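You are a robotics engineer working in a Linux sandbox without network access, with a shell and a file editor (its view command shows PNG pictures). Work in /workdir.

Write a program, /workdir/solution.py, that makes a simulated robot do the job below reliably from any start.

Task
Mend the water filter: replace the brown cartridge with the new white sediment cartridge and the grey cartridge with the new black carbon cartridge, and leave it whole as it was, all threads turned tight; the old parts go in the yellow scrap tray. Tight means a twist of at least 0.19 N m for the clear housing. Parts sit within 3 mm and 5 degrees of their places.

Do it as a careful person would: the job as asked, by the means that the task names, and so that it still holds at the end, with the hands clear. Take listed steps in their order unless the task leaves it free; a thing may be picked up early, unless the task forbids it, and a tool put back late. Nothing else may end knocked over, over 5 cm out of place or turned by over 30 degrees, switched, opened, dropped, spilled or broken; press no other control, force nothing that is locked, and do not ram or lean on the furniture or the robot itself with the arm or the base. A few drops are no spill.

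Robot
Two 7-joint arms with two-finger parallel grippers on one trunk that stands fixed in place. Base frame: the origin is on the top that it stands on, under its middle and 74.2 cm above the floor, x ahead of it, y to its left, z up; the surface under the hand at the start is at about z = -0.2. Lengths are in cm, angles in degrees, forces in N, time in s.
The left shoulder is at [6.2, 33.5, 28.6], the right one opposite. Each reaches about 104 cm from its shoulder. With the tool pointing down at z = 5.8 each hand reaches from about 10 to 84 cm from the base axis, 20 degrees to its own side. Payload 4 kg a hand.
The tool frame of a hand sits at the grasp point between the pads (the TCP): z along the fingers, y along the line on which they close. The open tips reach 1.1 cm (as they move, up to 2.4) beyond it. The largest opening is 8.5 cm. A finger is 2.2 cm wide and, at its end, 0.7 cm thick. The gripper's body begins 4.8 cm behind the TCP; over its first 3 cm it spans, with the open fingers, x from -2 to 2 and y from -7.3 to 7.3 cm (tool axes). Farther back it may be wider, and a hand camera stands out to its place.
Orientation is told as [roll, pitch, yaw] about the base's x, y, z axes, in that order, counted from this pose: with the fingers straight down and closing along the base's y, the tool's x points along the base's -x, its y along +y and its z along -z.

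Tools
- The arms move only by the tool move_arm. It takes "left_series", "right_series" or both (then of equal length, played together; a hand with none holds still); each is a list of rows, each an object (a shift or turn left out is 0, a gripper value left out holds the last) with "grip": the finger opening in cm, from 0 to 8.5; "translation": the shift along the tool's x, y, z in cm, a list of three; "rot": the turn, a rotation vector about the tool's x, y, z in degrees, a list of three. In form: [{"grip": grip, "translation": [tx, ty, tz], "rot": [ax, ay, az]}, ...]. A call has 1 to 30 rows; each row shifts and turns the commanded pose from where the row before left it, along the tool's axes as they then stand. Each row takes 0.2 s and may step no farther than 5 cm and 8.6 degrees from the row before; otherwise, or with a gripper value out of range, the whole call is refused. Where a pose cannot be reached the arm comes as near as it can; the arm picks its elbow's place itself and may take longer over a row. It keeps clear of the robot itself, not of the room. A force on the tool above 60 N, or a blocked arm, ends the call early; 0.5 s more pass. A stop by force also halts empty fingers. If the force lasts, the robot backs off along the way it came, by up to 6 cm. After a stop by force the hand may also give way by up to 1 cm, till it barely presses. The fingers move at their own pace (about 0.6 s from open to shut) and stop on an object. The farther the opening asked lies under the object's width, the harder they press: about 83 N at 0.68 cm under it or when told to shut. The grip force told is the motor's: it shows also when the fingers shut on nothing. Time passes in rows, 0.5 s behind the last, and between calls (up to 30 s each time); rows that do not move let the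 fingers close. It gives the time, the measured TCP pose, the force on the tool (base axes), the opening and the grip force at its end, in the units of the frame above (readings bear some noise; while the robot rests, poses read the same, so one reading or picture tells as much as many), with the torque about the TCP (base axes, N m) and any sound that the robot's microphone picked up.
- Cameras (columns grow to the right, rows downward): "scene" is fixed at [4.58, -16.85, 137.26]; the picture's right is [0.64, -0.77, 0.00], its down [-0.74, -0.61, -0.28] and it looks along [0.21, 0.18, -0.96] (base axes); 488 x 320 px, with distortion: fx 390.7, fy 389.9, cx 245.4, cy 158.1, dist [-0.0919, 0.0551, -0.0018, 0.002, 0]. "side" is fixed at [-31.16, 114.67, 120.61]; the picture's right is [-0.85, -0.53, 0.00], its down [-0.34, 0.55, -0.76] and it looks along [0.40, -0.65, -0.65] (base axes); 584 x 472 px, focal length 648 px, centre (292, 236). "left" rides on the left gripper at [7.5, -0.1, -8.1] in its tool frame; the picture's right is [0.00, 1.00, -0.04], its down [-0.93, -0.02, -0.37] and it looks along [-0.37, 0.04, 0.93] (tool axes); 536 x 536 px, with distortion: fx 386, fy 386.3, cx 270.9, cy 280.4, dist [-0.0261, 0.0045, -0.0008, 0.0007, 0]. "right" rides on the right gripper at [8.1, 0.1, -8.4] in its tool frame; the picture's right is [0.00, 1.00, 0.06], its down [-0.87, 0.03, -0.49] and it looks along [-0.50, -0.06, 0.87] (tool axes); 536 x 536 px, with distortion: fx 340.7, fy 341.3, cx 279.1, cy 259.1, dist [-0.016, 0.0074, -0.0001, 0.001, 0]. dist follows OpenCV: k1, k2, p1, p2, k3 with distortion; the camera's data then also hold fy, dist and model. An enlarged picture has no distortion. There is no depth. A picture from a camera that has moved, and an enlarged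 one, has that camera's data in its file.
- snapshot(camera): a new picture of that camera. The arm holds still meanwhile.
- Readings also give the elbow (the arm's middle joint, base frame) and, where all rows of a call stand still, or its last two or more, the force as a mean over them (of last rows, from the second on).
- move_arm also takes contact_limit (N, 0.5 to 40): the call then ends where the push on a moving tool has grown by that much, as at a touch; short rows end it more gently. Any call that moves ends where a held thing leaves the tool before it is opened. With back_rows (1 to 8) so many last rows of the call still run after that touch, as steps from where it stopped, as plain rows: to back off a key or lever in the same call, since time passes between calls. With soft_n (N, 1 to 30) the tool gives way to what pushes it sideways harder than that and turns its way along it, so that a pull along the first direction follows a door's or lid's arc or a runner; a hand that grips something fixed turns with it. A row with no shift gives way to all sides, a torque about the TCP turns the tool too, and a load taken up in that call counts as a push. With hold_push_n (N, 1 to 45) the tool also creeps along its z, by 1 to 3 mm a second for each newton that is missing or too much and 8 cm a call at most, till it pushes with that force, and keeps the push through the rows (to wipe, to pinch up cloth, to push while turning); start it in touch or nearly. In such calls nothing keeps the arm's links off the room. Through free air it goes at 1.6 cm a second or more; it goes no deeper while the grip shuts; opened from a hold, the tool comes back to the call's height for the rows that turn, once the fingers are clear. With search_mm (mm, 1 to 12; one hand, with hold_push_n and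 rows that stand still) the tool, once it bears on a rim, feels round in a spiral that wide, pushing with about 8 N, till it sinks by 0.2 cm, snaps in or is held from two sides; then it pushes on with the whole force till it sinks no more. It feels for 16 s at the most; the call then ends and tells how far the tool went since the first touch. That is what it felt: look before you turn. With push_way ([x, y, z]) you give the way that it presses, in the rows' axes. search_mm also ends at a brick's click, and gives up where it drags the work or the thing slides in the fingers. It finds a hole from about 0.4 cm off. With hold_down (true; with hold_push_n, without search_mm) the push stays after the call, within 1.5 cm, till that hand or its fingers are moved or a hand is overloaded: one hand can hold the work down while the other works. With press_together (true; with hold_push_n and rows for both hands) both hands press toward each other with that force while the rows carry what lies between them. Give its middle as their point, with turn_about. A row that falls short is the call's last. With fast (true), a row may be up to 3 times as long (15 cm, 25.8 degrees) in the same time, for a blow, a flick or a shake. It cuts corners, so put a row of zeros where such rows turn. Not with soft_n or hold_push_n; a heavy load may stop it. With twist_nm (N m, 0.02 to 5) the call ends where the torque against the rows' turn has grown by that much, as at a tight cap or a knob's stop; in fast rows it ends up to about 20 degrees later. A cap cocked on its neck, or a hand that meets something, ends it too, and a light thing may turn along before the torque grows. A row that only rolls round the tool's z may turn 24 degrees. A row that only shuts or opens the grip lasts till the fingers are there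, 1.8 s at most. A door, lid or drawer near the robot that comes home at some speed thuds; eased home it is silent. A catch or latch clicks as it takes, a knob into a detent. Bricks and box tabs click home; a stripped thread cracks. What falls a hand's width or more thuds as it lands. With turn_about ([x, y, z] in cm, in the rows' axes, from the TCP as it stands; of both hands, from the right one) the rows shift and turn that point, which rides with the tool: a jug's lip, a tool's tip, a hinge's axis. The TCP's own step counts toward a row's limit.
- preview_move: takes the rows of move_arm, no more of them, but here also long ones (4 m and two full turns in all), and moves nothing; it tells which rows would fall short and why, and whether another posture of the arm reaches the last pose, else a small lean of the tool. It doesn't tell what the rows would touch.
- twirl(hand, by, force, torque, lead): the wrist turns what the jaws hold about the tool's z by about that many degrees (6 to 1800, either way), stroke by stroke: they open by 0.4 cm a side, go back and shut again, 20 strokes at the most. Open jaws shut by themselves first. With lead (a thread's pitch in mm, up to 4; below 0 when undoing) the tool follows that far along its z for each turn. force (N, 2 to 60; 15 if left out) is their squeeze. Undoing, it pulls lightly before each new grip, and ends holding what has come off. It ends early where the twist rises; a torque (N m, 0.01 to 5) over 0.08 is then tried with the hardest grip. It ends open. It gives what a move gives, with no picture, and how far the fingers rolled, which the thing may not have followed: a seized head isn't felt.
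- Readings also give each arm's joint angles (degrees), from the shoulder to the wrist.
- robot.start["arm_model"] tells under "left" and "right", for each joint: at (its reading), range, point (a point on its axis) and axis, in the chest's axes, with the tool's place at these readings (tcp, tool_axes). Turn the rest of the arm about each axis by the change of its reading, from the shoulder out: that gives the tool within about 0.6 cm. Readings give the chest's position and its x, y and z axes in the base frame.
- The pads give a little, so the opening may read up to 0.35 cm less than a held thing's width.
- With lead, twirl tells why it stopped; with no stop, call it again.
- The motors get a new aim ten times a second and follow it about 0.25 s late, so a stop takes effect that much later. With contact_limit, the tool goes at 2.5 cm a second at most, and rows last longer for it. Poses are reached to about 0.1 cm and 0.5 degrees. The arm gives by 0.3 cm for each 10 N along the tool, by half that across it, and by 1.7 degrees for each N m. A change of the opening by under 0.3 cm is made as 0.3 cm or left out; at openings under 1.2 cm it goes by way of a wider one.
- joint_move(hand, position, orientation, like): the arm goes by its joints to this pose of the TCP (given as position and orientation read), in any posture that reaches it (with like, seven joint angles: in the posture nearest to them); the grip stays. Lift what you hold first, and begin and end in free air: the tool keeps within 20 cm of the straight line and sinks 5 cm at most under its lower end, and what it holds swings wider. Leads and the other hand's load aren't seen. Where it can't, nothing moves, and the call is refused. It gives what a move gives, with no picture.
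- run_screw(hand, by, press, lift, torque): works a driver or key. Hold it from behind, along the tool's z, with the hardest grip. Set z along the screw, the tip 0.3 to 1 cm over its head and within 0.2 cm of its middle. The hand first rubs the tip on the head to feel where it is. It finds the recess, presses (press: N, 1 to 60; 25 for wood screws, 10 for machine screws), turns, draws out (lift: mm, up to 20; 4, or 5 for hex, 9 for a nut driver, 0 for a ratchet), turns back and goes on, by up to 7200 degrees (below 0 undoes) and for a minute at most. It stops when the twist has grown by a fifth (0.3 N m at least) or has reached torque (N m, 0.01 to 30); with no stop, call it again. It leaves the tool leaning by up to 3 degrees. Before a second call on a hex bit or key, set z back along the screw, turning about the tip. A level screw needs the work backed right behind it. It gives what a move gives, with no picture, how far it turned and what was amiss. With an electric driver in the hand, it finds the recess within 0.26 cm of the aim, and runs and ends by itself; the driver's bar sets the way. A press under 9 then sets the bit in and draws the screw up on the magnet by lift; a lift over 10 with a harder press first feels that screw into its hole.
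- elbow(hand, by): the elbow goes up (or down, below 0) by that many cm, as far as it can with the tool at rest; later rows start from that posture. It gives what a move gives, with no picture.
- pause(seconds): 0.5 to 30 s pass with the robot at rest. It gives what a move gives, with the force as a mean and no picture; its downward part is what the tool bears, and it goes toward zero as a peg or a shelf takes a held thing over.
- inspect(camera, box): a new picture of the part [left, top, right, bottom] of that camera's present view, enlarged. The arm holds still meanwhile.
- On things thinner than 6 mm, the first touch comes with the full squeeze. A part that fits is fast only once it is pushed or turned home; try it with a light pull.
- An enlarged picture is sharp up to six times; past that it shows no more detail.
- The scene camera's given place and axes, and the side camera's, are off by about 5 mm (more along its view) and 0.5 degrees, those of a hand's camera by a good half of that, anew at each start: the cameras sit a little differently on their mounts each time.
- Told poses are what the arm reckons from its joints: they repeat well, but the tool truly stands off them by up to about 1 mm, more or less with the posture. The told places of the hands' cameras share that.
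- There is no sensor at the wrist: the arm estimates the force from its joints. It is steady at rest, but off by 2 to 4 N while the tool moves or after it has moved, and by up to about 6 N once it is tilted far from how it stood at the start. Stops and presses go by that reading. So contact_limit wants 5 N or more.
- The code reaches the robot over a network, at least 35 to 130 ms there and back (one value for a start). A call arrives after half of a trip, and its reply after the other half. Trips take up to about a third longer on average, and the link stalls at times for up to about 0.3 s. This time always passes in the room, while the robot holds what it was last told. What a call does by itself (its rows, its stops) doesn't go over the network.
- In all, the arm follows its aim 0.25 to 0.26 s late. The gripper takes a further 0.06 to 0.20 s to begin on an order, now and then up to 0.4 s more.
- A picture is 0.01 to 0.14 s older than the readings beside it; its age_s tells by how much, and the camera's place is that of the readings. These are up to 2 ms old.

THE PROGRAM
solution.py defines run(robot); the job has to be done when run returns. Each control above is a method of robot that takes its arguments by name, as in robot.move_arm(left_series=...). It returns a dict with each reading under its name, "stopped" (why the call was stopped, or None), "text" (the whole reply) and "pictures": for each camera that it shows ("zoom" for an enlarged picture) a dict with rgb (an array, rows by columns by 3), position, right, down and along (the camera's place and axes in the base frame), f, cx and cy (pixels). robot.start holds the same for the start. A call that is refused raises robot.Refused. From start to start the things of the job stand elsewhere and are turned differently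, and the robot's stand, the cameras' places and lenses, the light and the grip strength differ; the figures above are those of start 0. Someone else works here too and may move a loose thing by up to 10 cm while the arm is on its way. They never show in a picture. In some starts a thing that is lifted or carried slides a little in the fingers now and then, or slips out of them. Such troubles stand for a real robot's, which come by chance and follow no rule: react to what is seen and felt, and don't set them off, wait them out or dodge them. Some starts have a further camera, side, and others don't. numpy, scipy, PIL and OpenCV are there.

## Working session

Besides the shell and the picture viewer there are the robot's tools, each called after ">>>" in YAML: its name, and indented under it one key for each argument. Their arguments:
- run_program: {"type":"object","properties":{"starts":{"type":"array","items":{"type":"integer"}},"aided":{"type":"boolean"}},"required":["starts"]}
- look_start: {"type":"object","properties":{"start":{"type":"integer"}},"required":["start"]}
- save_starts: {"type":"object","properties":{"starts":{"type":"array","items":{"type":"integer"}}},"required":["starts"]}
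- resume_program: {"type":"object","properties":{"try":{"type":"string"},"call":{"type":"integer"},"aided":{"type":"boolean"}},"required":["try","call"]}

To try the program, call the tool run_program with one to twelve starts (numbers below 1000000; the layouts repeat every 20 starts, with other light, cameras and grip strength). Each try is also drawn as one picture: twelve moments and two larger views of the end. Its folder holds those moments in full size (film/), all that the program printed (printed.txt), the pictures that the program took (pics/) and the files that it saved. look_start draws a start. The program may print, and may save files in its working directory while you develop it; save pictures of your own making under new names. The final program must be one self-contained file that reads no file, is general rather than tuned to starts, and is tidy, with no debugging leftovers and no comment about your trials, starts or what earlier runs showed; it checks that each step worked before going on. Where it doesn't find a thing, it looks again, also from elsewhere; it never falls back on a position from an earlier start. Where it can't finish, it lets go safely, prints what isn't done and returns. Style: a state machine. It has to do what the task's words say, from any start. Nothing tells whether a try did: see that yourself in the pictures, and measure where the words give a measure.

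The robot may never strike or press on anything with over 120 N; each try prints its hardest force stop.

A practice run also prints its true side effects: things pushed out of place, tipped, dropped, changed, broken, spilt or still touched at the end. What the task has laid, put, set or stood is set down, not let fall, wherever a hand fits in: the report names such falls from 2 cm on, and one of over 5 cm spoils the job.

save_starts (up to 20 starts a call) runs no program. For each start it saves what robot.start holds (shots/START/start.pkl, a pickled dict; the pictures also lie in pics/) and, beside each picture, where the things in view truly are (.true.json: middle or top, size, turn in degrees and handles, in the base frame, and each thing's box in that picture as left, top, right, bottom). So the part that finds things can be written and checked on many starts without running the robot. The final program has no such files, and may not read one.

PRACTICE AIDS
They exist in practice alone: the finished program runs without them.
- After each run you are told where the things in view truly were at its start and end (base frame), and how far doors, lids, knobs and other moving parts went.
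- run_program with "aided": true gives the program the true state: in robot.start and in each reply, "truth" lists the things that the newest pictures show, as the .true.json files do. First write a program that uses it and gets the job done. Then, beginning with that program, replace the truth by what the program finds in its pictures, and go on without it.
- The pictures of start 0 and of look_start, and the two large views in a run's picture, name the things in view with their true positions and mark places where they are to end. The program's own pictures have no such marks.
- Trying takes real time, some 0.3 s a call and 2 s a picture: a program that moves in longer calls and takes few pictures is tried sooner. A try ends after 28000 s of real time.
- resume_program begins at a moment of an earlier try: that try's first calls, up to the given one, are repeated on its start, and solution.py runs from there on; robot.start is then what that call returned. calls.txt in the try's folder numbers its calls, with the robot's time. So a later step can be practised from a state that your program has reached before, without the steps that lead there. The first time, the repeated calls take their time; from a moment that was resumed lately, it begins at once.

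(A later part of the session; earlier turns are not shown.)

```bash
cd /workdir && cat src/e_bench.py src/g_eyes.py
```

```text
# ---------------------------------------------------------------- what is where

class Place(Enum):
    LOST = auto()
    LOOSE = auto()
    HELD = auto()
    SEATED = auto()
    SCRAPPED = auto()


@dataclass(eq=False)
class Part:
    kind: Kind
    seat: "Seat"
    place: Place
    shape: Cylinder = None


class Seat:
    """One of the filter's two seats, with the parts that belong to it."""

    def __init__(self, side, old, new):
        self.side = side
        self.housing, self.cap, self.old = (Part(kind, self, Place.SEATED) for kind in (HOUSING, CAP, old))
        self.new = Part(new, self, Place.LOST)
        self.parts = [self.housing, self.cap, self.old, self.new]
        self.turned = 0.0       # how far the housing has been screwed on since it was last off
        self.pulls = 0          # how often the cap has been pulled at
        self.snapped = self.tight = self.crooked = False


class Bench:
    """All that is known of the things on the bench."""

    def __init__(self):
        self.seats = [Seat(-1, BROWN, WHITE), Seat(1, GREY, BLACK)]
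        self.parts = [part for seat in self.seats for part in seat.parts]
        self.deck = None        # pose of the base's top between the seats, with x toward the spout
        self.scale = 1.0
        self.in_doubt = False   # whether the filter or the tray has left its place
        self.tray = None
        self.fixtures = []
        self.spots = None       # points of the board and the table with clear, flat ground round them

    @property
    def board(self):
        return self.deck.position[2] - BASE_SIZE[2] * self.scale

    @property
    def table(self):
        return self.board - BOARD_THICKNESS

    @property
    def ceiling(self):
        """The height over which things are carried."""
        return self.deck.position[2] + HOUSING.height * self.scale + 3.5

    def socket(self, seat, deck=None):
        deck = deck or self.deck
        return deck.position + deck.axes[:, 0] * seat.side * SEAT_SPACING / 2 * self.scale

    def ring(self, seat, deck=None):
        return standing(self.socket(seat, deck), RING_RADIUS * self.scale, RING_HEIGHT * self.scale)

    def post(self, seat):
        return standing(self.socket(seat), POST_RADIUS * self.scale, POST_HEIGHT * self.scale)

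    def upright(self, kind, foot):
        return standing(foot, kind.radius * self.scale, kind.height * self.scale)

    def home(self, part, deck=None):
        """A part's shape when it is in its place on the filter."""
        return self.upright(part.kind, self.socket(part.seat, deck) + UP * part.kind.seat_level * self.scale)

    def marks(self, seat, deck=None):
        """The blue things that show at a seat: its cap, and its ring unless the housing covers it."""
        return ([self.home(seat.cap, deck)] * (seat.cap.place is Place.SEATED)
                + [self.ring(seat, deck)] * (seat.housing.place is not Place.SEATED))

    def in_tray(self, part):
        offset = (part.shape.centre - self.tray.centre) @ self.tray.axes
        return bool(np.all(np.abs(offset[:2]) < self.tray.size[:2] / 2 - 1))

    def set_deck(self, deck):
        self.deck = deck
        for part in self.parts:
            if part.place is Place.SEATED:
                part.shape = self.home(part)

    def filter_shapes(self):
        deck, scale = self.deck, self.scale
        return [Box(deck.position - UP * BASE_SIZE[2] * scale / 2, deck.axes, BASE_SIZE * scale),
                Box(deck.position + deck.axes @ SPOUT_CENTRE * scale, deck.axes, SPOUT_SIZE * scale)]

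    def tray_walls(self):
        if self.tray is None:
            return []
        tray = self.tray
        return [Box(tray.centre + tray.axes[:, index] * side * (tray.size[index] / 2 - 0.3), tray.axes,
                    np.where(np.arange(3) == index, 0.6, tray.size)) for index in (0, 1) for side in (-1, 1)]

    def things(self, without=()):
        """The shapes of all that stands on the bench, but for the given parts."""
        parts = [part.shape for part in self.parts
                 if part.place not in (Place.LOST, Place.HELD) and part not in without]
        posts = [self.post(seat) for seat in self.seats if not set(seat.parts) <= set(without)]
        return parts + posts + self.filter_shapes() + self.tray_walls() + self.fixtures

    def ground(self, level=None):
        return Box(UP * ((self.board if level is None else level) - 50.4), np.eye(3), (999, 999, 100))


# ---------------------------------------------------------------- looking

class Eyes:
    """Takes pictures and keeps the bench's record true to them."""

    def __init__(self, link, bench, pilot):
        self.link, self.bench, self.pilot = link, bench, pilot
        self.sweeps = 0

    def view(self, arm):
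        view = View(self.link.picture(arm.side), arm.mount)
        view.hide_fingers(arm.pose, arm.opening)
        view.hide_balls(self.pilot.other(arm).body)
        if arm.part:
            self.track_load(arm, view)
        return view.without([arm.held], 0.3) if arm.part and arm.part.kind is not HOUSING else view

    def overview(self):
        view = View(self.link.picture("scene"))
        for arm in self.pilot.arms:
            view.hide_balls(arm.body)
        return view

    def sweep(self):
        """Pictures all round from both hands, high over the bench; each sweep is made from elsewhere."""
        ahead, aside, first_yaw = ((34, 17, 20), (42, 21, 35), (37, 19, 50))[self.sweeps % 3]
        self.sweeps += 1
        pilot, views = self.pilot, []
        for arm in sorted(pilot.arms, key=lambda arm: abs(arm.pose.position[1])):
            position = np.array([ahead, aside * arm.sign, 37.0])
            poses = [Pose(position, tool_axes(yaw * arm.sign)) for yaw in range(first_yaw, 360, 90)]
            for pose in poses[::1 if arm.joints[6] > 0 else -1]:
                pilot.travel(arm, pose)
                views.append(self.view(arm))
        return views

    def look_at(self, target, count, arms=None):
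        """Pictures of a point from several sides, by whichever of these arms gets at it best."""
        pilot = self.pilot
        leans = np.repeat([0, 20, -20, 40, -40], 18)
        axes = tool_axes(np.tile(np.arange(0, 360, 20), 5), leans)
        distance = (target[2] - self.bench.ceiling - 4) / axes[:, 2, 2]
        poses = Pose(target - axes[..., 2] * distance[:, None], axes)
        options = []
        for arm in arms or pilot.arms:
            joints = arm.solve(poses)
            obstacles = pilot.obstacles() + [pilot.parked_body(pilot.other(arm))]
            costs = crowding(arm.balls(joints, WIDE_OPEN), obstacles)
            costs += BLOCKED * ~arm.reaches(joints) + 0.1 * np.abs(leans)
            effort = np.sort(costs)[:12].mean() + level_distance(arm.pose.position, target) / 20
            options.append((effort, arm, joints, costs))
        _, arm, joints, costs = min(options, key=lambda option: option[0])
        pilot.make_room(arm)
        pilot.rise(arm)
        arm.grip(WIDE_OPEN)
        cameras, views = poses.carry([(8, 0, -8)])[:, 0], []
        while len(views) < count and costs.min() < BLOCKED:
            best = int(np.argmin(costs + np.abs(joints - arm.joints).max(1) / 40))
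            pilot.travel(arm, poses[best])
            views.append(self.view(arm))
            costs = costs + 2 * np.maximum(13 - np.linalg.norm(cameras - cameras[best], axis=1), 0)
        if not views:
            raise Setback("no camera can be brought near enough")
        return views

    def approach(self, arm, pose, splay=0.0):
        """Bring the hand to a pose over its work; returns a picture from the way there and one from the pose."""
        pilot = self.pilot
        high = pilot.aloft(arm, pose)
        angles = np.array([-120, -100, -70, -40, 0, 40, 70, 100, 120])
        turned = Pose.stack([high.turned(turn(UP, angle), high.position) for angle in angles])
        joints = arm.solve(turned)
        costs = crowding(arm.balls(joints, arm.opening, arm.load), pilot.obstacles() + [pilot.other(arm).body])
        costs += BLOCKED * (~arm.reaches(joints) | (np.abs(joints[:, 6] - arm.solve(high)[6]) > 170))
        costs += np.abs(np.abs(angles) - 110) / 10 + np.abs(joints[:, 6] - arm.joints[6]) / 100
        pilot.travel(arm, turned[int(np.argmin(costs))])
        first = self.view(arm)
        pilot.travel(arm, high, splay)
        if high.position[2] > pose.position[2] + 0.3 and arm.feel(pose):
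            raise Setback("the hand touched something on its way down")
        return [first, self.view(arm)]

    def survey(self):
        """Find the filter, calibrate the hands' cameras on it, and find all else round it."""
        bench, pilot = self.bench, self.pilot
        bench.deck = None
        bench.fixtures = [standing(at_height(arm.shoulder, 0), 6, 33) for arm in pilot.arms]
        bench.fixtures.append(standing(MAST_FOOT, 5.5, 40))
        views = self.sweep()
        caps = find_seated_caps(views)
        if caps is None:
            raise Setback("the filter is not in sight")
        self.place_filter(caps, views)
        leaflet = find_leaflet(views, bench.table, bench.deck, [arm.shoulder for arm in pilot.arms])
        if leaflet is None and self.sweeps < 3:
            raise Setback("the leaflet is not in sight")
        bench.fixtures += leaflet or []
        near = []
        for arm in pilot.arms:
            near += self.look_at((caps[0].centre + caps[1].centre) / 2, 5, [arm])
        caps, support = fit_seated_caps(near + views, caps, [arm.mount for arm in pilot.arms])
        if support < 0.5:
            raise Setback("the filter is not clearly seen")
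        self.place_filter(caps, near + views)
        views.append(self.overview())
        bench.tray = find_tray(views, bench.board, bench.deck.position, 50)
        if bench.tray is None:
            raise Setback("the scrap tray is not in sight")
        for seat in reversed(bench.seats):
            self.follow_leads(seat.new, views)
        things = [part.shape for part in bench.parts] + bench.filter_shapes() + [bench.tray] + (leaflet or [])[:1]
        spots = find_clear_ground([view.without(things) for view in views + near], bench.deck, bench.board)
        bench.spots = spots[leaflet[1].distance(spots) > LEAFLET_DEPTH - 3] if leaflet else spots

    def place_filter(self, caps, views):
        """Set the filter's pose from its two caps; the browner cartridge tells which end is which."""
        def brownness(centre):
            return colour_share(views, "brown", centre - np.outer(range(3, 8), UP))[0].mean()

        bench = self.bench
        first, second = sorted((cap.centre for cap in caps), key=brownness, reverse=True)
        bench.scale = level_distance(first, second) / SEAT_SPACING
        depth = (CAP.seat_level + CAP.height / 2) * bench.scale
        bench.set_deck(Pose((first + second) / 2 - UP * depth, turn(UP, bearing(second - first))))

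    def track_filter(self, views):
        """Correct the filter's pose by its blue caps and rings."""
        bench = self.bench
        cartridges = [part.shape for seat in bench.seats for part in (seat.old, seat.new) if part.place is Place.SEATED]
        caps = [seat.cap.shape for seat in bench.seats if seat.cap.place is Place.SEATED]
        low_views = [view.without(cartridges + caps + [bench.post(seat) for seat in bench.seats]) for view in views]

        def deck(change):
            return Pose(bench.deck.position + at_height(change, 0), turn(UP, change[2]) @ bench.deck.axes)

        def curves(change):
            return [(view, "blue", mark.outline(view.origin))
                    for seat in bench.seats for mark in bench.marks(seat, deck(change))
                    for view in (views if mark.foot[2] > bench.deck.position[2] + 1 else low_views)]

        change, support = fit_curves(curves, [0.5, 0.5, 3])
        if support < 0.45:
            bench.in_doubt = True
            raise Setback("the filter is not where it was")
        bench.set_deck(deck(change))

    def track_tray(self, views):
        bench = self.bench
        views = [view.without([part.shape for part in bench.parts if part.place is Place.SCRAPPED]) for view in views]
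        tray = find_tray(views, bench.board, bench.tray.centre, 15)
        if tray is None:
            bench.in_doubt = True
            raise Setback("the scrap tray is not where it was")
        bench.tray = tray

    def relocate(self):
        """Find the filter and the tray anew, near where they were."""
        bench = self.bench
        views = self.look_at(bench.deck.position + UP * 3, 4)
        marks = [bench.marks(seat)[0] for seat in bench.seats]
        found = [best_poses(views, "blue", mark.radius, mark.height, grid(mark.centre, 16, 0.3), 4) for mark in marks]
        pair = pair_up((a, b) for a, b in product(*found) if (b[1].centre - a[1].centre) @ bench.deck.axes[:, 0] > 0)
        if pair:
            first, second = (at_height(mark.centre, bench.deck.position[2]) for mark in pair)
            bench.set_deck(Pose((first + second) / 2, turn(UP, bearing(second - first))))
        self.track_filter(views)
        self.track_tray(self.look_at(bench.tray.centre, 3))
        bench.in_doubt = False

    def track(self, part, views):
        """Correct the pose of a part that lies about; it may have been moved, even between two pictures."""
        _, shape = refine_level(views, part.kind, part.shape)
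        stack = replace(shape, centre=shape.centre[None], axis=shape.axis[None])
        witnesses = views if part.place is Place.SCRAPPED else views[-1:]
        if likeness(witnesses, replace(part.kind, colour="any"), stack, 0.06, 24)[0] > CONFIRMED:
            part.shape = shape
        else:
            part.place = Place.LOST
            raise Setback(f"the {part.kind.name} is not where it was")

    def track_load(self, arm, view):
        """See how the held part sits in the fingers by now: it may have slid down, or swung as well."""
        kind, held, pose = replace(arm.part.kind, colour="any"), arm.held, arm.pose
        pads = pose.position + pose.axes[:, 2] * (fingertip(arm.opening) - min(kind.bite / 2, 1.5))
        angles = (0, *range(4, 33, 2), *range(-32, -3, 2))
        slides, swings = np.array(list(product(np.arange(-1, kind.bite, 0.05), angles))).T
        turns = turn(pose.axes[:, 1], swings)
        centres = pads + np.einsum("nij,nj->ni", turns, held.centre - np.outer(slides, UP) - pads)
        scores = likeness([view], kind, replace(held, centre=centres, axis=turns @ held.axis), 0.06, 24)
        best = int(np.argmax(scores - 0.02 * np.abs(slides) - 0.1 * (swings != 0)))
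        if scores[best] > 0.15:
            arm.load = replace(held, centre=centres[best], axis=turns[best] @ held.axis).into(pose)

    def likeliest(self, part, views, around, reach, ruled_out=()):
        """The likeliest pose of a part near a point, on the table, the board or the filter, and its likeness."""
        bench = self.bench
        points = grid(at_height(around, 0), reach, 0.6)
        ground = np.concatenate([points + UP * bench.table, points + UP * bench.board])
        on_deck = points + UP * bench.deck.position[2]
        on_deck = on_deck[bench.filter_shapes()[0].distance(on_deck) < 3]
        ground = np.concatenate([ground, on_deck, on_deck - UP * 1.2, on_deck - UP * 2.4])
        taken = [*bench.things([part]), *ruled_out, bench.ground(bench.table)]
        return find_part(views, part.kind, bench.upright(part.kind, around), ground, taken)

    def pick_out(self, part, views, around, reach):
        """Whether the pictures show the part lying about near a point; if so, that is noted."""
        score, shape = self.likeliest(part, views, around, reach)
        if score > RECOGNISED:
            part.shape, part.place = shape, Place.LOOSE
        return score > RECOGNISED

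    def on_seat(self, part, views):
        """The part's shape if the pictures show it on or just over its seat, or None."""
        score, shape = refine(views, part.kind, self.bench.home(part), np.diag([0.1, 0.1, 0.7]), [])
        return shape if score > CONFIRMED else None

    def search(self, part):
        """Look for a part where it was last, and then all over the bench."""
        bench, seat = self.bench, part.seat
        if part.shape is not None:
            last = part.shape.centre
            views = self.look_at(at_height(last, bench.board + 3), 4)
            shape = self.on_seat(part, views) if level_distance(last, bench.socket(seat)) < 3 else None
            if shape:
                to_fit = part is seat.new or (part is seat.cap and seat.new.place is Place.SEATED)
                part.shape, part.place = shape, Place.LOOSE if to_fit else Place.SEATED
            if shape or self.pick_out(part, views, last, 22):
                return
        self.follow_leads(part, self.sweep() + [self.overview()])

    def follow_leads(self, part, views):
        """Look closely at what resembles a part in pictures of the whole bench, until the part is found."""
        ruled_out = []
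        for _ in range(3):
            _, lead = self.likeliest(part, views, self.bench.deck.position, 50, ruled_out)
            if lead is None:
                break
            if self.pick_out(part, self.look_at(lead.centre, 3), lead.centre, 12):
                return
            ruled_out.append(lead)
        raise Setback(f"the {part.kind.name} is not in sight")

    def check_result(self):
        """See that both housings are right down and that the old cartridges are in the tray."""
        bench = self.bench
        views = self.look_at(bench.tray.centre + UP * 3, 3)
        self.track_tray(views)
        for seat in bench.seats:
            self.track(seat.old, views)
            seat.old.place = Place.SCRAPPED if bench.in_tray(seat.old) else Place.LOOSE
        views = self.look_at(bench.deck.position + UP * 6, 3)
        self.track_filter(views)
        for seat in bench.seats:
            shape = self.on_seat(seat.housing, views)
            if shape and shape.foot[2] > bench.deck.position[2] + 0.4:
                seat.tight = False
```

```bash
cd /workdir && cat src/f_plan.py; cat build.sh; cat src/z_debug.py
```

```text
# ---------------------------------------------------------------- planning and moving

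BLOCKED = 1000.0    # a cost from which on a pose cannot be used
STEEPEST_LEAN = 70


def crowding(balls, obstacles, margin=2.5):
    """For each pose of a stack of balls, a cost that grows as they come near the obstacles."""
    gaps = np.array([(shape.distance(balls.centres) - balls.radii).min(-1) for shape in obstacles])
    least = gaps.min(0)
    return (np.maximum(margin - gaps, 0) ** 2).sum(0) + np.where(least < 0, BLOCKED, 50 * np.maximum(0.5 - least, 0))


@dataclass
class Grasp:
    arm: Arm
    pose: Pose
    opening: float
    splay: float = 0.0


def open_width(shape):
    return min(2 * shape.radius + 2.0, WIDE_OPEN)


def grasps(part, lean, skew=0, bank=0, aside=0):
    """All poses that hold a part across its axis near one end, the tool leaning against that axis.

    For a lying part in a tight place they may be skewed about the vertical, banked about its axis
    or set aside; it then swivels or rolls into the closing fingers.
    """
    shape = part.shape
    if shape.upright:
        frames = tool_axes(np.arange(0, 360, 12))
    else:
        level = unit(np.cross(UP, shape.axis))
        ends = (1, -1) if part.kind.reversible else (1,)
        frames = np.array([np.column_stack([np.cross(y, z), y, z])
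                           for z in np.outer(ends, -shape.axis) for y in (level, -level)])
    behind = shape.radius - 1.15
    corner = behind * np.cos(np.radians(lean)) + 1.1 * abs(np.sin(np.radians(lean)))
    pivot = shape.centre - frames[..., 2] * (shape.height / 2 - part.kind.bite + corner)
    axes = turn(UP, skew) @ frames @ turn(UP, bank) @ turn(ACROSS, lean)
    return Pose(pivot + axes @ [0, aside, behind - fingertip(2 * shape.radius)], axes)


def grasp_styles(shape, leans):
    """Rows of (cost, lean, skew, bank, aside) for taking a part, the plainest first."""
    if shape.upright:
        return sorted((0.3 * abs(lean), lean, 0, 0, 0) for lean in leans)
    slack = (WIDE_OPEN - open_width(shape)) / 2
    return sorted((60 * (abs(lean) > STEEPEST_LEAN) + 6 * abs(skew) + 9 * abs(bank) + 5 * abs(aside),
                   lean, 14 * skew, 14 * bank, slack * aside)
                  for lean in leans for skew, bank, aside in product((-1, 0, 1), repeat=3))


def in_hand(part, pose):
    """A part's shape in the tool frame once the fingers have closed on it and centred it."""
    load = part.shape.into(pose)
    axis = unit(load.axis * [1, 0, 1])
    if part.kind.reversible and axis @ (load.centre - UP * fingertip(2 * load.radius) / 2) > 0:
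        axis = -axis
    return replace(load, centre=load.centre * [1, 0, 1], axis=axis)


def standing_lean(load):
    """The lean of the tool at which a held part stands upright."""
    return float(np.degrees(np.arctan2(load.axis[0], -load.axis[2])))


def placements(load, feet):
    """Poses that stand a held part on each of these points; failing that they lay it, or leave it upside down."""
    lean = standing_lean(load)
    while abs(lean) > STEEPEST_LEAN:
        lean -= 90 * np.sign(lean)
    axes = tool_axes(np.arange(0, 360, 15), lean)
    centres = np.asarray(feet) + UP * replace(load, axis=axes[0] @ load.axis).rise
    return Pose((centres[:, None] - axes @ load.centre).reshape(-1, 3), np.tile(axes, (len(centres), 1, 1)))


class Pilot:
    """Chooses poses that the arms can take without touching anything, and brings them there."""

    def __init__(self, bench, arms):
        self.bench, self.arms = bench, arms
        self.holder = None      # the arm that is holding the filter down
        self.variety = 0.0      # grows when a step fails, so that it is not tried the same way again
        self.random = np.random.default_rng(0)

    def other(self, arm):
        return self.arms[arm is self.arms[0]]

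    def obstacles(self, without=(), ground=None):
        if self.bench.deck is None:
            return [self.bench.ground(LEAFLET_HEIGHT)]
        return self.bench.things(without) + [self.bench.ground(ground)]

    def rest_pose(self, arm):
        """A pose beside the arm's own shoulder, out of the other arm's way."""
        bearings, reaches = arm.sign * np.array([55, 30, 5, -15]), np.array([[24], [24], [24], [32]])
        poses = Pose(at_height(arm.shoulder, 37) + reaches * turn(UP, bearings)[..., 0], tool_axes(bearings + 180))
        costs = crowding(arm.balls(arm.solve(poses), WIDE_OPEN), self.bench.fixtures + [self.bench.ground(0)], 6)
        return poses[int(np.argmin(costs))]

    def parked_body(self, arm):
        """The room that an arm takes up while the other one works."""
        return arm.body if arm is self.holder else arm.balls(arm.solve(self.rest_pose(arm)), WIDE_OPEN)

    def column_costs(self, arm, poses, opening, foot_level, obstacles, splay=0.0):
        """The cost of each pose and of the way straight up from it, until a foot at that level clears all."""
        rise = max(self.bench.ceiling - foot_level, 3)
        column = np.array([arm.solve(poses.raised(rise * share), splay) for share in (0, 0.2, 0.45, 0.7, 1)])
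        costs = BLOCKED * ~arm.reaches(column).all(0)
        for joints in column:
            free = costs < BLOCKED
            if free.any():
                costs[free] = np.maximum(costs[free], crowding(arm.balls(joints[free], opening), obstacles))
        costs += self.variety * self.random.random(len(costs))
        return costs + (np.ptp(column[..., 4:], axis=0).max(-1) / 50) ** 3 + (column[0, :, 6] / 150) ** 4

    def best_placement(self, arm, load, feet, foot_costs, without=()):
        poses = placements(load, feet)
        level = min(foot[2] for foot in feet)
        obstacles = self.obstacles(without, min(level, self.bench.board)) + [self.parked_body(self.other(arm))]
        costs = self.column_costs(arm, poses, 2 * load.radius + 1.5, level, obstacles)
        costs += np.repeat(foot_costs + self.variety * self.random.random(len(feet)), len(costs) // len(feet))
        if abs(standing_lean(load)) > STEEPEST_LEAN + 90:
            costs += BLOCKED / 2
        elif abs(standing_lean(load)) > STEEPEST_LEAN:
            # A part that is laid down needs room at its top end, to be taken from there and stood up.
            laid = load.out_of(poses)
            retakes = Pose(laid.top + UP * 2, tool_axes(np.degrees(np.arctan2(laid.axis[:, 1], laid.axis[:, 0])), 45))
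            costs += np.minimum(self.column_costs(arm, retakes, open_width(load), level, obstacles), 50)
        return costs.min(), poses[int(np.argmin(costs))]

    def best_grasp(self, part, arms, leans, targets, without=()):
        """The best grasp for bringing a part to one of the targets, which are points with their costs, or None."""
        feet, foot_costs = targets
        lowest, best = BLOCKED, None
        level = part.shape.centre[2] - part.shape.rise
        beside = part.seat.parts if level_distance(part.shape.centre, self.bench.socket(part.seat)) < 1 else [part]
        for arm in arms if len(feet) else ():
            obstacles = self.obstacles(beside, min(level, self.bench.board)) + [self.parked_body(self.other(arm))]
            for cost, lean, skew, bank, aside in grasp_styles(part.shape, leans):
                cost += 0.1 * level_distance(arm.shoulder, part.shape.centre) + self.variety * self.random.random()
                if cost >= lowest:
                    continue
                poses, opening = grasps(part, lean, skew, bank, aside), open_width(part.shape) + 2 * abs(aside)
                costs = cost + self.column_costs(arm, poses, opening, level, obstacles)
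                if costs.min() < lowest:
                    pose = poses[int(np.argmin(costs))]
                    load = in_hand(part, pose)
                    cost = costs.min() + self.best_placement(arm, load, feet, foot_costs, [part, *without])[0]
                    if cost < lowest:
                        lowest, best = cost, Grasp(arm, pose, opening)
        return best

    def way_out(self, part):
        """The way in which to roll or drag a part into the open, and how far that is."""
        shape, things = part.shape, self.bench.things([part])
        ways, lengths = turn(UP, np.arange(0, 360, 10))[..., 0], np.arange(2, 22, 2)
        cores = shape.core + (ways[:, None] * lengths[:, None])[:, :, None]
        gaps, room = (np.min([thing.distance(cores + UP * height) for thing in things], (0, 3)) for height in (0, 7))
        passable = np.minimum.accumulate(gaps, 1) > min(shape.radius, shape.height / 2) - 0.3
        merit = (np.minimum(gaps, 6) + np.minimum(room, 11) - np.abs(lengths - 8) / 8) * passable + 0.2 * gaps[:, :1]
        way, length = np.unravel_index(np.argmax(merit), merit.shape)
        return ways[way], lengths[length]

    def best_poke(self, part, leans):
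        """The best way of bringing shut fingers to just over the top of a part."""
        shape = part.shape
        leans, yaws, rolls = np.array(list(product(leans, range(0, 360, 15), range(0, 360, 45)))).T
        axes = tool_axes(yaws, leans) @ turn(UP, rolls)
        poses = Pose(shape.centre + UP * (shape.rise + 1.2) - axes[..., 2] * fingertip(0), axes)
        options = []
        for arm in self.arms:
            obstacles = self.bench.things([part]) + [self.parked_body(self.other(arm))]
            costs = self.column_costs(arm, poses, 0, shape.centre[2], obstacles)
            costs += 0.2 * np.abs(leans) + 0.3 * level_distance(arm.shoulder, shape.centre)
            options.append((costs.min(), Grasp(arm, poses[int(np.argmin(costs))], 0)))
        cost, grasp = min(options, key=lambda option: option[0])
        if cost >= BLOCKED:
            raise Setback(f"no hand can get at the {part.kind.name}")
        return grasp

    def parking_spots(self, arm, part, keep_free):
        """Free points of the bench within the arm's reach, and how unwelcome each is."""
        bench = self.bench
        stretch = np.abs(np.linalg.norm((bench.spots - arm.shoulder)[:, :2], axis=1) - 47)
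        spots, stretch = bench.spots[stretch < 27], stretch[stretch < 27]
        margins = [(shape, 5) for shape in bench.filter_shapes()] + [(shape, 9) for shape in bench.fixtures]
        margins += [(bench.tray, 6)] + [(bench.home(seat.housing), 8) for seat in bench.seats]
        margins += [(other.shape, 8 if other.shape.axis[2] > 0.9 else 20) for other in bench.parts
                    if other is not part and other.place is Place.LOOSE]
        costs = 0.2 * np.linalg.norm(spots - bench.socket(part.seat), axis=1) + 3 * (spots[:, 2] < bench.board - 0.5)
        for shape, margin in margins:
            gap = np.minimum(shape.distance(spots + UP * 1.5), shape.distance(spots + UP * 14)) - part.shape.radius
            costs += 0.4 * np.maximum(margin - gap, 0) ** 2 + BLOCKED * (gap < 1.5)
        hand = Balls(spots[:, None] + np.outer(part.shape.height + np.arange(8, 50, 8), UP), 6.0)
        load = Balls(spots[:, None] + np.outer([1.5, 14], UP), part.shape.radius + 1.5)
        costs += crowding(hand, bench.things([part]), 4) + 0.5 * np.maximum(stretch - 17, 0) ** 2
        costs += np.minimum(crowding(hand, [keep_free], 4) + crowding(load, [keep_free], 1), BLOCKED / 4)
        takes = Pose(spots + UP * (part.shape.height - part.kind.bite), tool_axes(180))
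        for height in (1, bench.ceiling - bench.table + 2):
            costs += 60 * ~arm.reaches(arm.solve(takes.raised(height)))
        chosen = []
        for index in np.argsort(costs):
            if costs[index] < BLOCKED and all(level_distance(spots[index], spots[other]) > 3 for other in chosen):
                chosen.append(index)
            if len(chosen) == 24:
                break
        return spots[chosen], costs[chosen]

    def tray_spots(self, part):
        """Points on the tray's floor, the corners first so that room is left for more."""
        bench, tray = self.bench, self.bench.tray
        room = np.array(tray.size[:2]) / 2 - part.shape.radius - 1.8
        offsets = np.array([(x, y) for x in (-1, 0, 1) for y in (-1, 0, 1)])
        floor = np.full((len(offsets), 1), TRAY_FLOOR - tray.size[2] / 2)
        spots = Pose(tray.centre, tray.axes).carry(np.hstack([offsets * room, floor]))
        others = [other.shape for other in bench.parts
                  if other is not part and other.place in (Place.LOOSE, Place.SCRAPPED)]
        costs = 3.0 * (offsets == 0).sum(1)
        if others:
            costs += crowding(Balls(spots[:, None] + UP * 1.5, part.shape.radius + 0.6), others, 4)
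        return spots, costs

    def stroke(self, arm, seat, holder_body):
        """The best stroke for turning a housing with this arm: its cost, the grasp at its middle and its angle."""
        shape = self.bench.home(seat.housing)
        poses = grasps(replace(seat.housing, shape=shape), 0)
        obstacles = self.obstacles(seat.parts) + [holder_body]
        splays = (0, -20, 20)
        drifted = np.array([arm.solve(poses[0], middle + drift) for middle in splays for drift in splays])
        elbow_costs = crowding(arm.links(drifted), obstacles, 4).reshape(3, 3).max(1)
        splay = splays[np.argmin(elbow_costs)]
        costs = elbow_costs.min() + self.column_costs(arm, poses, 2 * shape.radius + 1.5, shape.foot[2], obstacles)
        options = []
        for half, slowness in ((6, 0), (5, 5), (4, 10), (3, 60)):
            worst = np.max([np.roll(costs, shift) for shift in range(-half, half + 1)], 0) + slowness
            grasp = Grasp(arm, poses[int(np.argmin(worst))], open_width(shape), splay)
            options.append((worst.min(), grasp, 2 * half * 360 / len(costs)))
        return min(options, key=lambda option: option[0])

    def best_pull(self, arm, part, holder_body):
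        """The cost and the grasp with which this arm best pulls a part off its post.

        A stretched arm is too weak for that, unless it splays its elbow and leans its hand.
        """
        obstacles, opening = self.obstacles(part.seat.parts) + [holder_body], open_width(part.shape)
        lowest, best = BLOCKED, None
        for lean, splay in product((0, 10, -10, 20, -20), (0, 50, -50, 75, -75)):
            poses = grasps(part, lean)
            weakness = np.maximum(CAP_FORCE + 8 - arm.strength(arm.solve(poses, splay)), 0)
            costs = abs(lean) + abs(splay) / 15 + weakness ** 2 / 2
            if costs.min() < lowest:
                costs += self.column_costs(arm, poses, opening, part.shape.top[2] - 2, obstacles, splay)
            if costs.min() < lowest:
                lowest, best = costs.min(), Grasp(arm, poses[int(np.argmin(costs))], opening, splay)
        return lowest, best

    def brace_room(self, arm, pose):
        """The room that an arm needs to press on the deck from this pose; its hand sags and sways as it presses."""
        aside = unit(np.cross(pose.axes[:, 2], UP))
        tilts = [turn(aside, sag) @ turn(np.cross(UP, aside), sway) for sag, sway in product((1, 4), (-2.5, 2.5))]
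        return arm.balls(arm.solve(Pose.stack([pose.turned(tilt, pose.position) for tilt in tilts])), 0)

    def best_brace(self, arm, part):
        """The cost and the pose with which this arm's shut fingers best press on the deck between the seats,
        while the other arm turns the housings or pulls at some other part."""
        bench, deck, worker = self.bench, self.bench.deck, self.other(arm)
        turning = part.kind is HOUSING
        along, across, tilts = (0, 2.6, (35, 42, 50)) if turning else (0.8 * part.seat.side, 1.2, (28, 34, 40))
        styles = product((-1, 1), (0, 0.8), range(-45, 46, 15), tilts, (-110, -90, -70, 70, 90, 110))
        sides, outward, skews, leans, rolls = np.array(list(styles)).T
        axes = tool_axes(bearing(deck.axes[:, 0]) + 90 * sides + skews, leans) @ turn(UP, rolls)
        points = deck.carry((np.outer(sides * (across + outward), ACROSS) + (along, 0, 0)) * bench.scale)
        poses = Pose(points + UP * 0.6 - axes[..., 2] * fingertip(0), axes)
        obstacles = self.obstacles() + [self.parked_body(worker)]
        obstacles += [bench.home(seat.housing) for seat in bench.seats if turning]
        costs = 100 * outward + self.column_costs(arm, poses.raised(1.0), 0, deck.position[2], obstacles)
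        best = (BLOCKED, None)
        for index in np.argsort(costs):
            if costs[index] < best[0]:
                body = self.brace_room(arm, poses[index])
                if turning:
                    work = sum(self.stroke(worker, seat, body)[0] for seat in bench.seats)
                else:
                    work = self.best_pull(worker, part, body)[0]
                best = min(best, (costs[index] + work, poses[index]), key=lambda option: option[0])
        return best

    def best_holder(self, part):
        """The arm that had best hold the filter down while a part is worked on, and its pose for that."""
        _, pose, arm = min(((*self.best_brace(arm, part), arm) for arm in self.arms), key=lambda option: option[0])
        if pose is None:
            raise Setback("neither hand can hold the filter down")
        return arm, pose

    def aloft(self, arm, pose):
        """The pose, raised until the fingers and their load are over everything on the bench."""
        lowest = pose.position[2] - 2.5
        if arm.load is not None:
            load = arm.load.out_of(pose)
            lowest = min(lowest, load.centre[2] - load.rise)
        return pose.raised(max(self.bench.ceiling - lowest, 0)) if self.bench.deck else pose

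    def rise(self, arm):
        goal = self.aloft(arm, arm.pose)
        if goal.position[2] > arm.pose.position[2] + 0.5 and arm.move(goal):
            raise Setback("the hand was stopped on its way up")

    def routes(self, arm, goal, splay):
        """Lists of joint angles that lead to a pose: the plain ones first, then detours with the arm drawn in."""
        start, end, rest = arm.joints, arm.solve(goal, splay), arm.solve(self.rest_pose(arm))
        onward, inward = self.random.random((2, 60, 7))
        detours = (start + (end - start) * onward) * (1 - inward) + rest * inward
        detours[:, 0], detours[:, 2] = start[0] + (end - start)[0] * onward[:, 0], 0
        for detour, lift in product([[], [rest], *detours[:, None]], (0, 7, 14)):
            stops = [arm.solve(arm.pose.raised(lift)), *detour, arm.solve(goal.raised(lift))] if lift else detour
            yield [start, *filter(arm.reaches, stops), end]

    def travel(self, arm, goal, splay=0.0):
        """Bring a hand to a pose over the bench, by the simplest route on which nothing is in the way."""
        self.rise(arm)
        obstacles = self.obstacles() + [self.other(arm).body]
        best = (np.inf, None)
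        for index, route in enumerate(self.routes(arm, goal, splay)):
            samples = np.concatenate([np.linspace(a, b, 20)[1:] for a, b in zip(route, route[1:])])
            cost = crowding(arm.balls(samples, arm.opening, arm.load), obstacles, 2).max() + len(route)
            best = min(best, (cost + 0.3 * self.variety * self.random.random(), route), key=lambda option: option[0])
            if best[0] < 3 + index / 20:
                break
        cost, route = best
        if cost > max(BLOCKED, crowding(arm.balls(arm.joints, arm.opening, arm.load), obstacles, 2) + 8):
            raise Setback("there is no clear way for the arm")
        for start, end in zip(route, route[1:]):
            arm.swing(start, end)

    def rest(self, arm):
        if arm is self.holder:
            self.holder = None
        goal = self.rest_pose(arm)
        if np.linalg.norm(arm.pose.position - goal.position) > 3:
            self.travel(arm, goal)

    def release(self):
        """Stop holding the filter down; the working arm gets out of the way first."""
        if self.holder:
            self.rest(self.other(self.holder))
            self.rest(self.holder)

    def make_room(self, arm):
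        """Free an arm for work: it stops holding the filter, and the other one, if idle, gets out of its way."""
        if self.other(arm) is not self.holder:
            self.rest(self.other(arm))
        if arm is self.holder:
            self.holder = None
            self.rise(arm)


#!/bin/bash
# ./build.sh            -> final solution.py ;  ./build.sh dbg [names using truth]
cd /workdir; cat src/[a-y]_*.py > solution.py
if [ "$1" = dbg ]; then cat src/z_debug.py >> solution.py; [ -f extra.py ] && cat extra.py >> solution.py; fi
python3 -m py_compile solution.py && wc -l solution.py


# ================================================================ DEBUG TAIL (development only)
import pickle, time, traceback
np.set_printoptions(precision=2, suppress=True, linewidth=200)
LOG = open('log.txt', 'w'); REC = []; DBG = {'n': 0, 'truth': None, 'job': None}
def log(*a):
    print(*a, file=LOG); LOG.flush()
def T(name):
    t = DBG['truth']
    if isinstance(t, dict): t = t['things']
    return [x for x in t or [] if x['name'] == name]
_call = Link.call
def call(self, control, **k):
    try: r = _call(self, control, **k)
    except Setback as e:
        log('REFUSED', control, k, e); raise
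    DBG['n'] += 1
    if control == 'snapshot':
        if 'truth' in r: DBG['truth'] = r['truth']
        DBG['pic'] = DBG['n']; DBG['cam'] = k['camera']
        log(DBG['n'], 'snapshot', k['camera']); return r
    h = k.get('hand') or ('left' if 'left_series' in k else 'right')
    ex = [l for l in r['text'].split('\n') if not l.startswith(('left_', 'right_', 'chest', 't:', 'stopped')) and 'joints allow' not in l]
    log(DBG['n'], f"t{r['t']:.0f}", control[:5], h[0], len(k.get(h + '_series', [])), {a[:9]: v for a, v in k.items() if a in ('contact_limit', 'hold_push_n', 'twist_nm', 'search_mm')} or '',
        r[h + '_position'], r[h + '_orientation'], 'F', r[h + '_contact_force'], 'Tz', r[h + '_wrist_torque'][2], 'w', r[h + '_width'], 'g', round(r[h + '_grip_force']),
        'j3', round(r[h + '_joint angles'][2]), 'j7', round(r[h + '_joint angles'][6]), r['stopped'] or '', ex or '')
    return r
Link.call = call
_vinit = View.__init__
def vinit(self, *a):
    _vinit(self, *a)
    self.meta = dict(n=DBG['pic'], cam=DBG['cam'], truth=DBG['truth'],
                     reading={k: v for k, v in DBG['job'].eyes.link.readings.items() if k.startswith(('left_', 'right_'))})
    DBG.setdefault('views', []).append(self.meta)
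View.__init__ = vinit
def state():
    j = DBG['job']; b = j.bench
    d = lambda s: None if s is None else dict(s.__dict__)
    return dict(parts=[(p.place.name, d(p.shape)) for p in b.parts], deck=d(b.deck), scale=b.scale, tray=d(b.tray), fixtures=[d(f) for f in b.fixtures], spots=b.spots,
                mounts={a.side: a.mount.copy() for a in j.arms}, loads={a.side: (b.parts.index(a.part), d(a.load)) for a in j.arms if a.part})
def record(what, views, **k):
    REC.append(dict(what=what, views=[v.meta for v in views], state=state(), **k))
def true_shape(part, near=None):
    c = T(part.kind.name)
    if not c: return None
    b = DBG['job'].bench
    if near is None and part.shape is not None: near = part.shape.centre
    if part.place is Place.LOST:
        twins = [p.shape.centre for p in b.parts if p is not part and p.kind is part.kind]
        c = [t for t in c if all(np.linalg.norm(t['centre'] - x) > 2 for x in twins)]
        if not c: return None
    t = c[0] if near is None else min(c, key=lambda t: np.linalg.norm(t['centre'] - near))
    axis = UP if t['tilt'] < 45 else -UP if t['tilt'] > 135 else heading(t['yaw'] + 90)
    s = Cylinder(np.array(t['centre'], float), axis, part.kind.radius * b.scale, part.kind.height * b.scale); s.tilt = t['tilt']
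    return s
def true_deck():
    t = T('water filter base')
    if not t or 'base' not in DBG: return None
    axes = turn(UP, t[0]['yaw'] + DBG['base'][1])
    return Pose(t[0]['centre'] + axes @ DBG['base'][0], axes)
def wrap(name):
    real = getattr(Eyes, name)
    def outer(f):
        setattr(Eyes, name, lambda self, *a: f(self, lambda: real(self, *a), *a))
    return outer
_fit, _refine, _find = fit_curves, refine, find_part
def fit_curves(*a):
    r = _fit(*a); DBG['sup'] = round(r[1], 2); return r
def refine(*a):
    r = _refine(*a); DBG['score'] = round(r[0], 2); return r
_like = likeness
def likeness(*a):
    r = _like(*a); DBG['like'] = round(r.max(), 2); return r
def find_part(*a):
    r = _find(*a); DBG['score'] = round(r[0], 2); return r
@wrap('track_filter')
def _(self, real, views):
    record('filter', views); d = true_deck(); b = self.bench; old = b.deck
    try: real()
    finally: log('  SEE filter', DBG['sup'], 'moved', (b.deck.position - old.position)[:2], 'ERR', d and np.ravel([(b.socket(s) - b.socket(s, d))[:2] for s in b.seats]))
@wrap('track')
def _(self, real, part, views):
    record('track', views, part=self.bench.parts.index(part)); s = true_shape(part); old = part.shape
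    try: real()
    finally: log('  SEE', part.kind.name, DBG['score'], 'moved', part.shape.centre - old.centre, 'ERR', s and (part.shape.centre - s.centre, s.tilt))
@wrap('track_load')
def _(self, real, arm, view):
    record('load', [view]); old = arm.load; real(); s = true_shape(arm.part, arm.held.centre)
    log('  SEE load', arm.part.kind.name, DBG['like'], 'moved', arm.load.centre - old.centre, round(angle_between(arm.load.axis, old.axis), 1), 'ERR', s and (arm.load.centre - s.into(arm.pose).centre, s.tilt))
@wrap('track_tray')
def _(self, real, views):
    record('tray', views); t = T('yellow scrap tray'); b = self.bench; old = b.tray
    try: real()
    finally: log('  SEE tray', DBG['sup'], 'moved', b.tray.centre - old.centre, 'ERR', t and (b.tray.centre - t[0]['centre'], np.sort(b.tray.size) - np.sort(t[0]['size'])))
@wrap('likeliest')
def _(self, real, part, views, around, reach, *ro):
    record('search', views, part=self.bench.parts.index(part), around=around, reach=reach); t0 = time.process_time(); score, shape = real(); s = true_shape(part)
    log('  SEE search', part.kind.name, round(score, 2), shape and (shape.centre, shape.axis), 'TRUE', s and (s.centre, s.tilt), 'cpu', round(time.process_time() - t0))
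    return score, shape
@wrap('on_seat')
def _(self, real, part, views):
    record('seat', views, part=self.bench.parts.index(part)); r = real()
    log('  SEE seat', part.kind.name, DBG['score'], r and r.centre - self.bench.home(part).centre); return r
_step = Job.step
def step(self, st):
    if st is not State.DECIDE: log('==', st.name, self.part and (self.part.kind.name, self.part.seat.side), 'fitter', self.fitter and self.fitter.side, 'real', round(time.time() - DBG['t0']), 'cpu', round(time.process_time()))
    return _step(self, st)
Job.step = step
_sinit = Setback.__init__
def sinit(self, *a):
    _sinit(self, *a); log('SETBACK', *a)
Setback.__init__ = sinit
def run(robot):
    DBG['t0'] = time.time(); DBG['truth'] = robot.start.get('truth'); DBG['truth0'] = DBG['truth']
    if DBG['truth'] and T('water filter base') and T('brown cartridge') and T('grey cartridge'):
        p, q = (np.array(T(n)[0]['centre']) for n in ('brown cartridge', 'grey cartridge')); t = T('water filter base')[0]
        deck = at_height((p + q) / 2, p[2] - 4.4 * level_distance(p, q) / 10.2)
        DBG['base'] = ((deck - t['centre']) @ turn(UP, bearing(q - p)), bearing(q - p) - t['yaw'])
    DBG['job'] = job = Job(robot)
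    try: job.run()
    except Exception: log(traceback.format_exc()); print(traceback.format_exc()[-900:])
    finally:
        pickle.dump(dict(rec=REC, views=DBG.get('views'), truth0=DBG['truth0'], end=state()), open('rec.pkl', 'wb'))
        print('real', round(time.time() - DBG['t0']), 'calls', DBG['n'])
```

```bash
cd /workdir && ls runs/031_start3058/pics | head -100 | tr '\n' ' '; echo; ls runs/031_start3058/pics | wc -l; cat mont.py; awk 'NR>=480 && NR<=640' runs/031_start3058/calls.txt | awk '{printf "%s:%s:%s ", $1,$2,substr($4,1,2)}'
```

```text
000_left.json 000_left.png 000_right.json 000_right.png 000_scene.json 000_scene.png 000_side.json 000_side.png 002_right.json 002_right.png 005_right.json 005_right.png 008_right.json 008_right.png 011_right.json 011_right.png 013_left.json 013_left.png 016_left.json 016_left.png 019_left.json 019_left.png 022_left.json 022_left.png 027_left.json 027_left.png 030_left.json 030_left.png 033_left.json 033_left.png 035_left.json 035_left.png 038_left.json 038_left.png 046_right.json 046_right.png 049_right.json 049_right.png 052_right.json 052_right.png 054_right.json 054_right.png 057_right.json 057_right.png 058_scene.json 058_scene.png 065_left.json 065_left.png 067_left.json 067_left.png 070_left.json 070_left.png 074_left.json 074_left.png 076_left.json 076_left.png 079_left.json 079_left.png 085_right.json 085_right.png 088_right.json 088_right.png 100_left.json 100_left.png 1017_right.json 1017_right.png 1021_right.json 1021_right.png 1026_right.json 1026_right.png 1028_right.json 1028_right.png 1030_right.json 1030_right.png 1043_right.json 1043_right.png 1046_right.json 1046_right.png 104_left.json 104_left.png 1066_left.json 1066_left.png 1069_left.json 1069_left.png 1074_left.json 1074_left.png 1080_right.json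 1080_right.png 1082_right.json 1082_right.png 1091_left.json 1091_left.png 1093_left.json 1093_left.png 1151_left.json 1151_left.png 1154_left.json 1154_left.png 1163_left.json 1163_left.png 
554
import pickle,sys,numpy as np,cv2
cam=sys.argv[1]; ims=[]
for s in map(int,sys.argv[3:]):
    d=pickle.load(open(f'shots/{s}/start.pkl','rb'))
    im=d['pictures'][cam]['rgb'].copy()
    print(s,im.shape)
    c=np.zeros((360,520,3),np.uint8) if cam=='scene' else np.zeros((540,540,3),np.uint8)
    k=min(c.shape[0]/im.shape[0],c.shape[1]/im.shape[1],1)
    if k<1: im=cv2.resize(im,None,fx=k,fy=k)
    c[:im.shape[0],:im.shape[1]]=im
    cv2.putText(c,str(s),(5,25),0,0.9,(255,0,0),2)
    ims.append(c)
n=3
while len(ims)%n: ims.append(ims[0]*0)
M=np.vstack([np.hstack(ims[i:i+n]) for i in range(0,len(ims),n)])
cv2.imwrite(sys.argv[2],M[:,:,::-1])
480:1422.8:sn 481:1425.7:jo 482:1429.0:jo 483:1429.2:sn 484:1440.1:mo 485:1443.6:jo 486:1448.3:jo 487:1448.4:sn 488:1454.5:jo 489:1461.4:jo 490:1461.5:sn 491:1468.2:jo 492:1470.3:jo 493:1470.4:sn 494:1475.2:mo 495:1478.7:jo 496:1482.1:jo 497:1482.2:sn 498:1484.2:jo 499:1484.3:sn 500:1491.5:jo 501:1491.6:sn 502:1494.1:jo 503:1496.8:jo 504:1496.9:sn 505:1503.6:jo 506:1509.5:jo 507:1509.6:sn 508:1515.0:jo 509:1515.1:sn 510:1520.5:jo 511:1520.6:sn 512:1522.4:jo 513:1526.9:jo 514:1527.0:sn 515:1535.0:jo 516:1535.1:sn 517:1540.5:jo 518:1540.6:sn 519:1543.5:jo 520:1547.0:jo 521:1547.1:sn 522:1551.7:jo 523:1553.4:jo 524:1553.5:sn 525:1553.6:sn 526:1567.6:jo 527:1568.5:mo 528:1570.3:jo 529:1574.9:jo 530:1578.6:jo 531:1580.2:jo 532:1580.3:sn 533:1583.6:jo 534:1583.7:sn 535:1586.4:jo 536:1588.1:jo 537:1588.2:sn 538:1600.7:jo 539:1605.3:jo 540:1610.2:jo 541:1611.8:jo 542:1612.7:mo 543:1614.5:jo 544:1616.3:jo 545:1616.5:sn 546:1618.2:jo 547:1620.0:jo 548:1620.1:sn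 549:1626.0:jo 550:1626.1:sn 551:1638.0:mo 552:1642.7:jo 553:1646.1:jo 554:1646.2:sn 555:1649.0:jo 556:1651.7:jo 557:1654.9:jo 558:1658.3:jo 559:1658.4:sn 560:1661.8:jo 561:1664.8:jo 562:1664.9:sn 563:1669.4:mo 564:1672.4:jo 565:1672.5:sn 566:1674.5:jo 567:1674.6:sn 568:1681.2:jo 569:1683.5:jo 570:1683.6:sn 571:1685.6:jo 572:1685.7:sn 573:1689.6:jo 574:1693.0:jo 575:1693.8:mo 576:1696.9:jo 577:1699.9:jo 578:1700.0:sn 579:1702.5:jo 580:1702.7:sn 581:1705.5:mo 582:1709.0:jo 583:1712.5:jo 584:1719.1:mo 585:1720.2:mo 586:1723.0:mo 587:1724.0:mo 588:1726.9:jo 589:1729.8:jo 590:1729.9:sn 591:1735.4:jo 592:1736.8:mo 593:1737.0:sn 594:1738.2:mo 595:1741.2:mo 596:1742.4:mo 597:1745.6:mo 598:1746.8:mo 599:1749.9:mo 600:1750.7:mo 601:1751.5:mo 602:1752.8:mo 603:1753.8:mo 604:1755.0:mo 605:1756.6:mo 606:1757.6:mo 607:1761.7:jo 608:1761.8:sn 609:1767.4:jo 610:1768.8:mo 611:1768.9:sn 612:1769.9:mo 613:1772.9:mo 614:1774.2:mo 615:1777.2:mo 616:1778.2:mo 617:1781.3:mo 618:1782.1:mo 619:1783.3:mo 620:1786.3:mo 621:1787.3:mo 622:1790.4:mo 623:1791.2:mo 624:1792.4:mo 625:1795.4:mo 626:1796.6:mo 627:1799.6:mo 628:1800.5:mo 629:1801.7:mo 630:1804.7:mo 631:1805.9:mo 632:1808.9:mo 633:1809.7:mo 634:1810.5:mo 635:1811.8:mo 636:1814.8:mo 637:1815.8:mo 638:1818.8:mo 639:1819.6:mo 640:1821.0:mo 
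```

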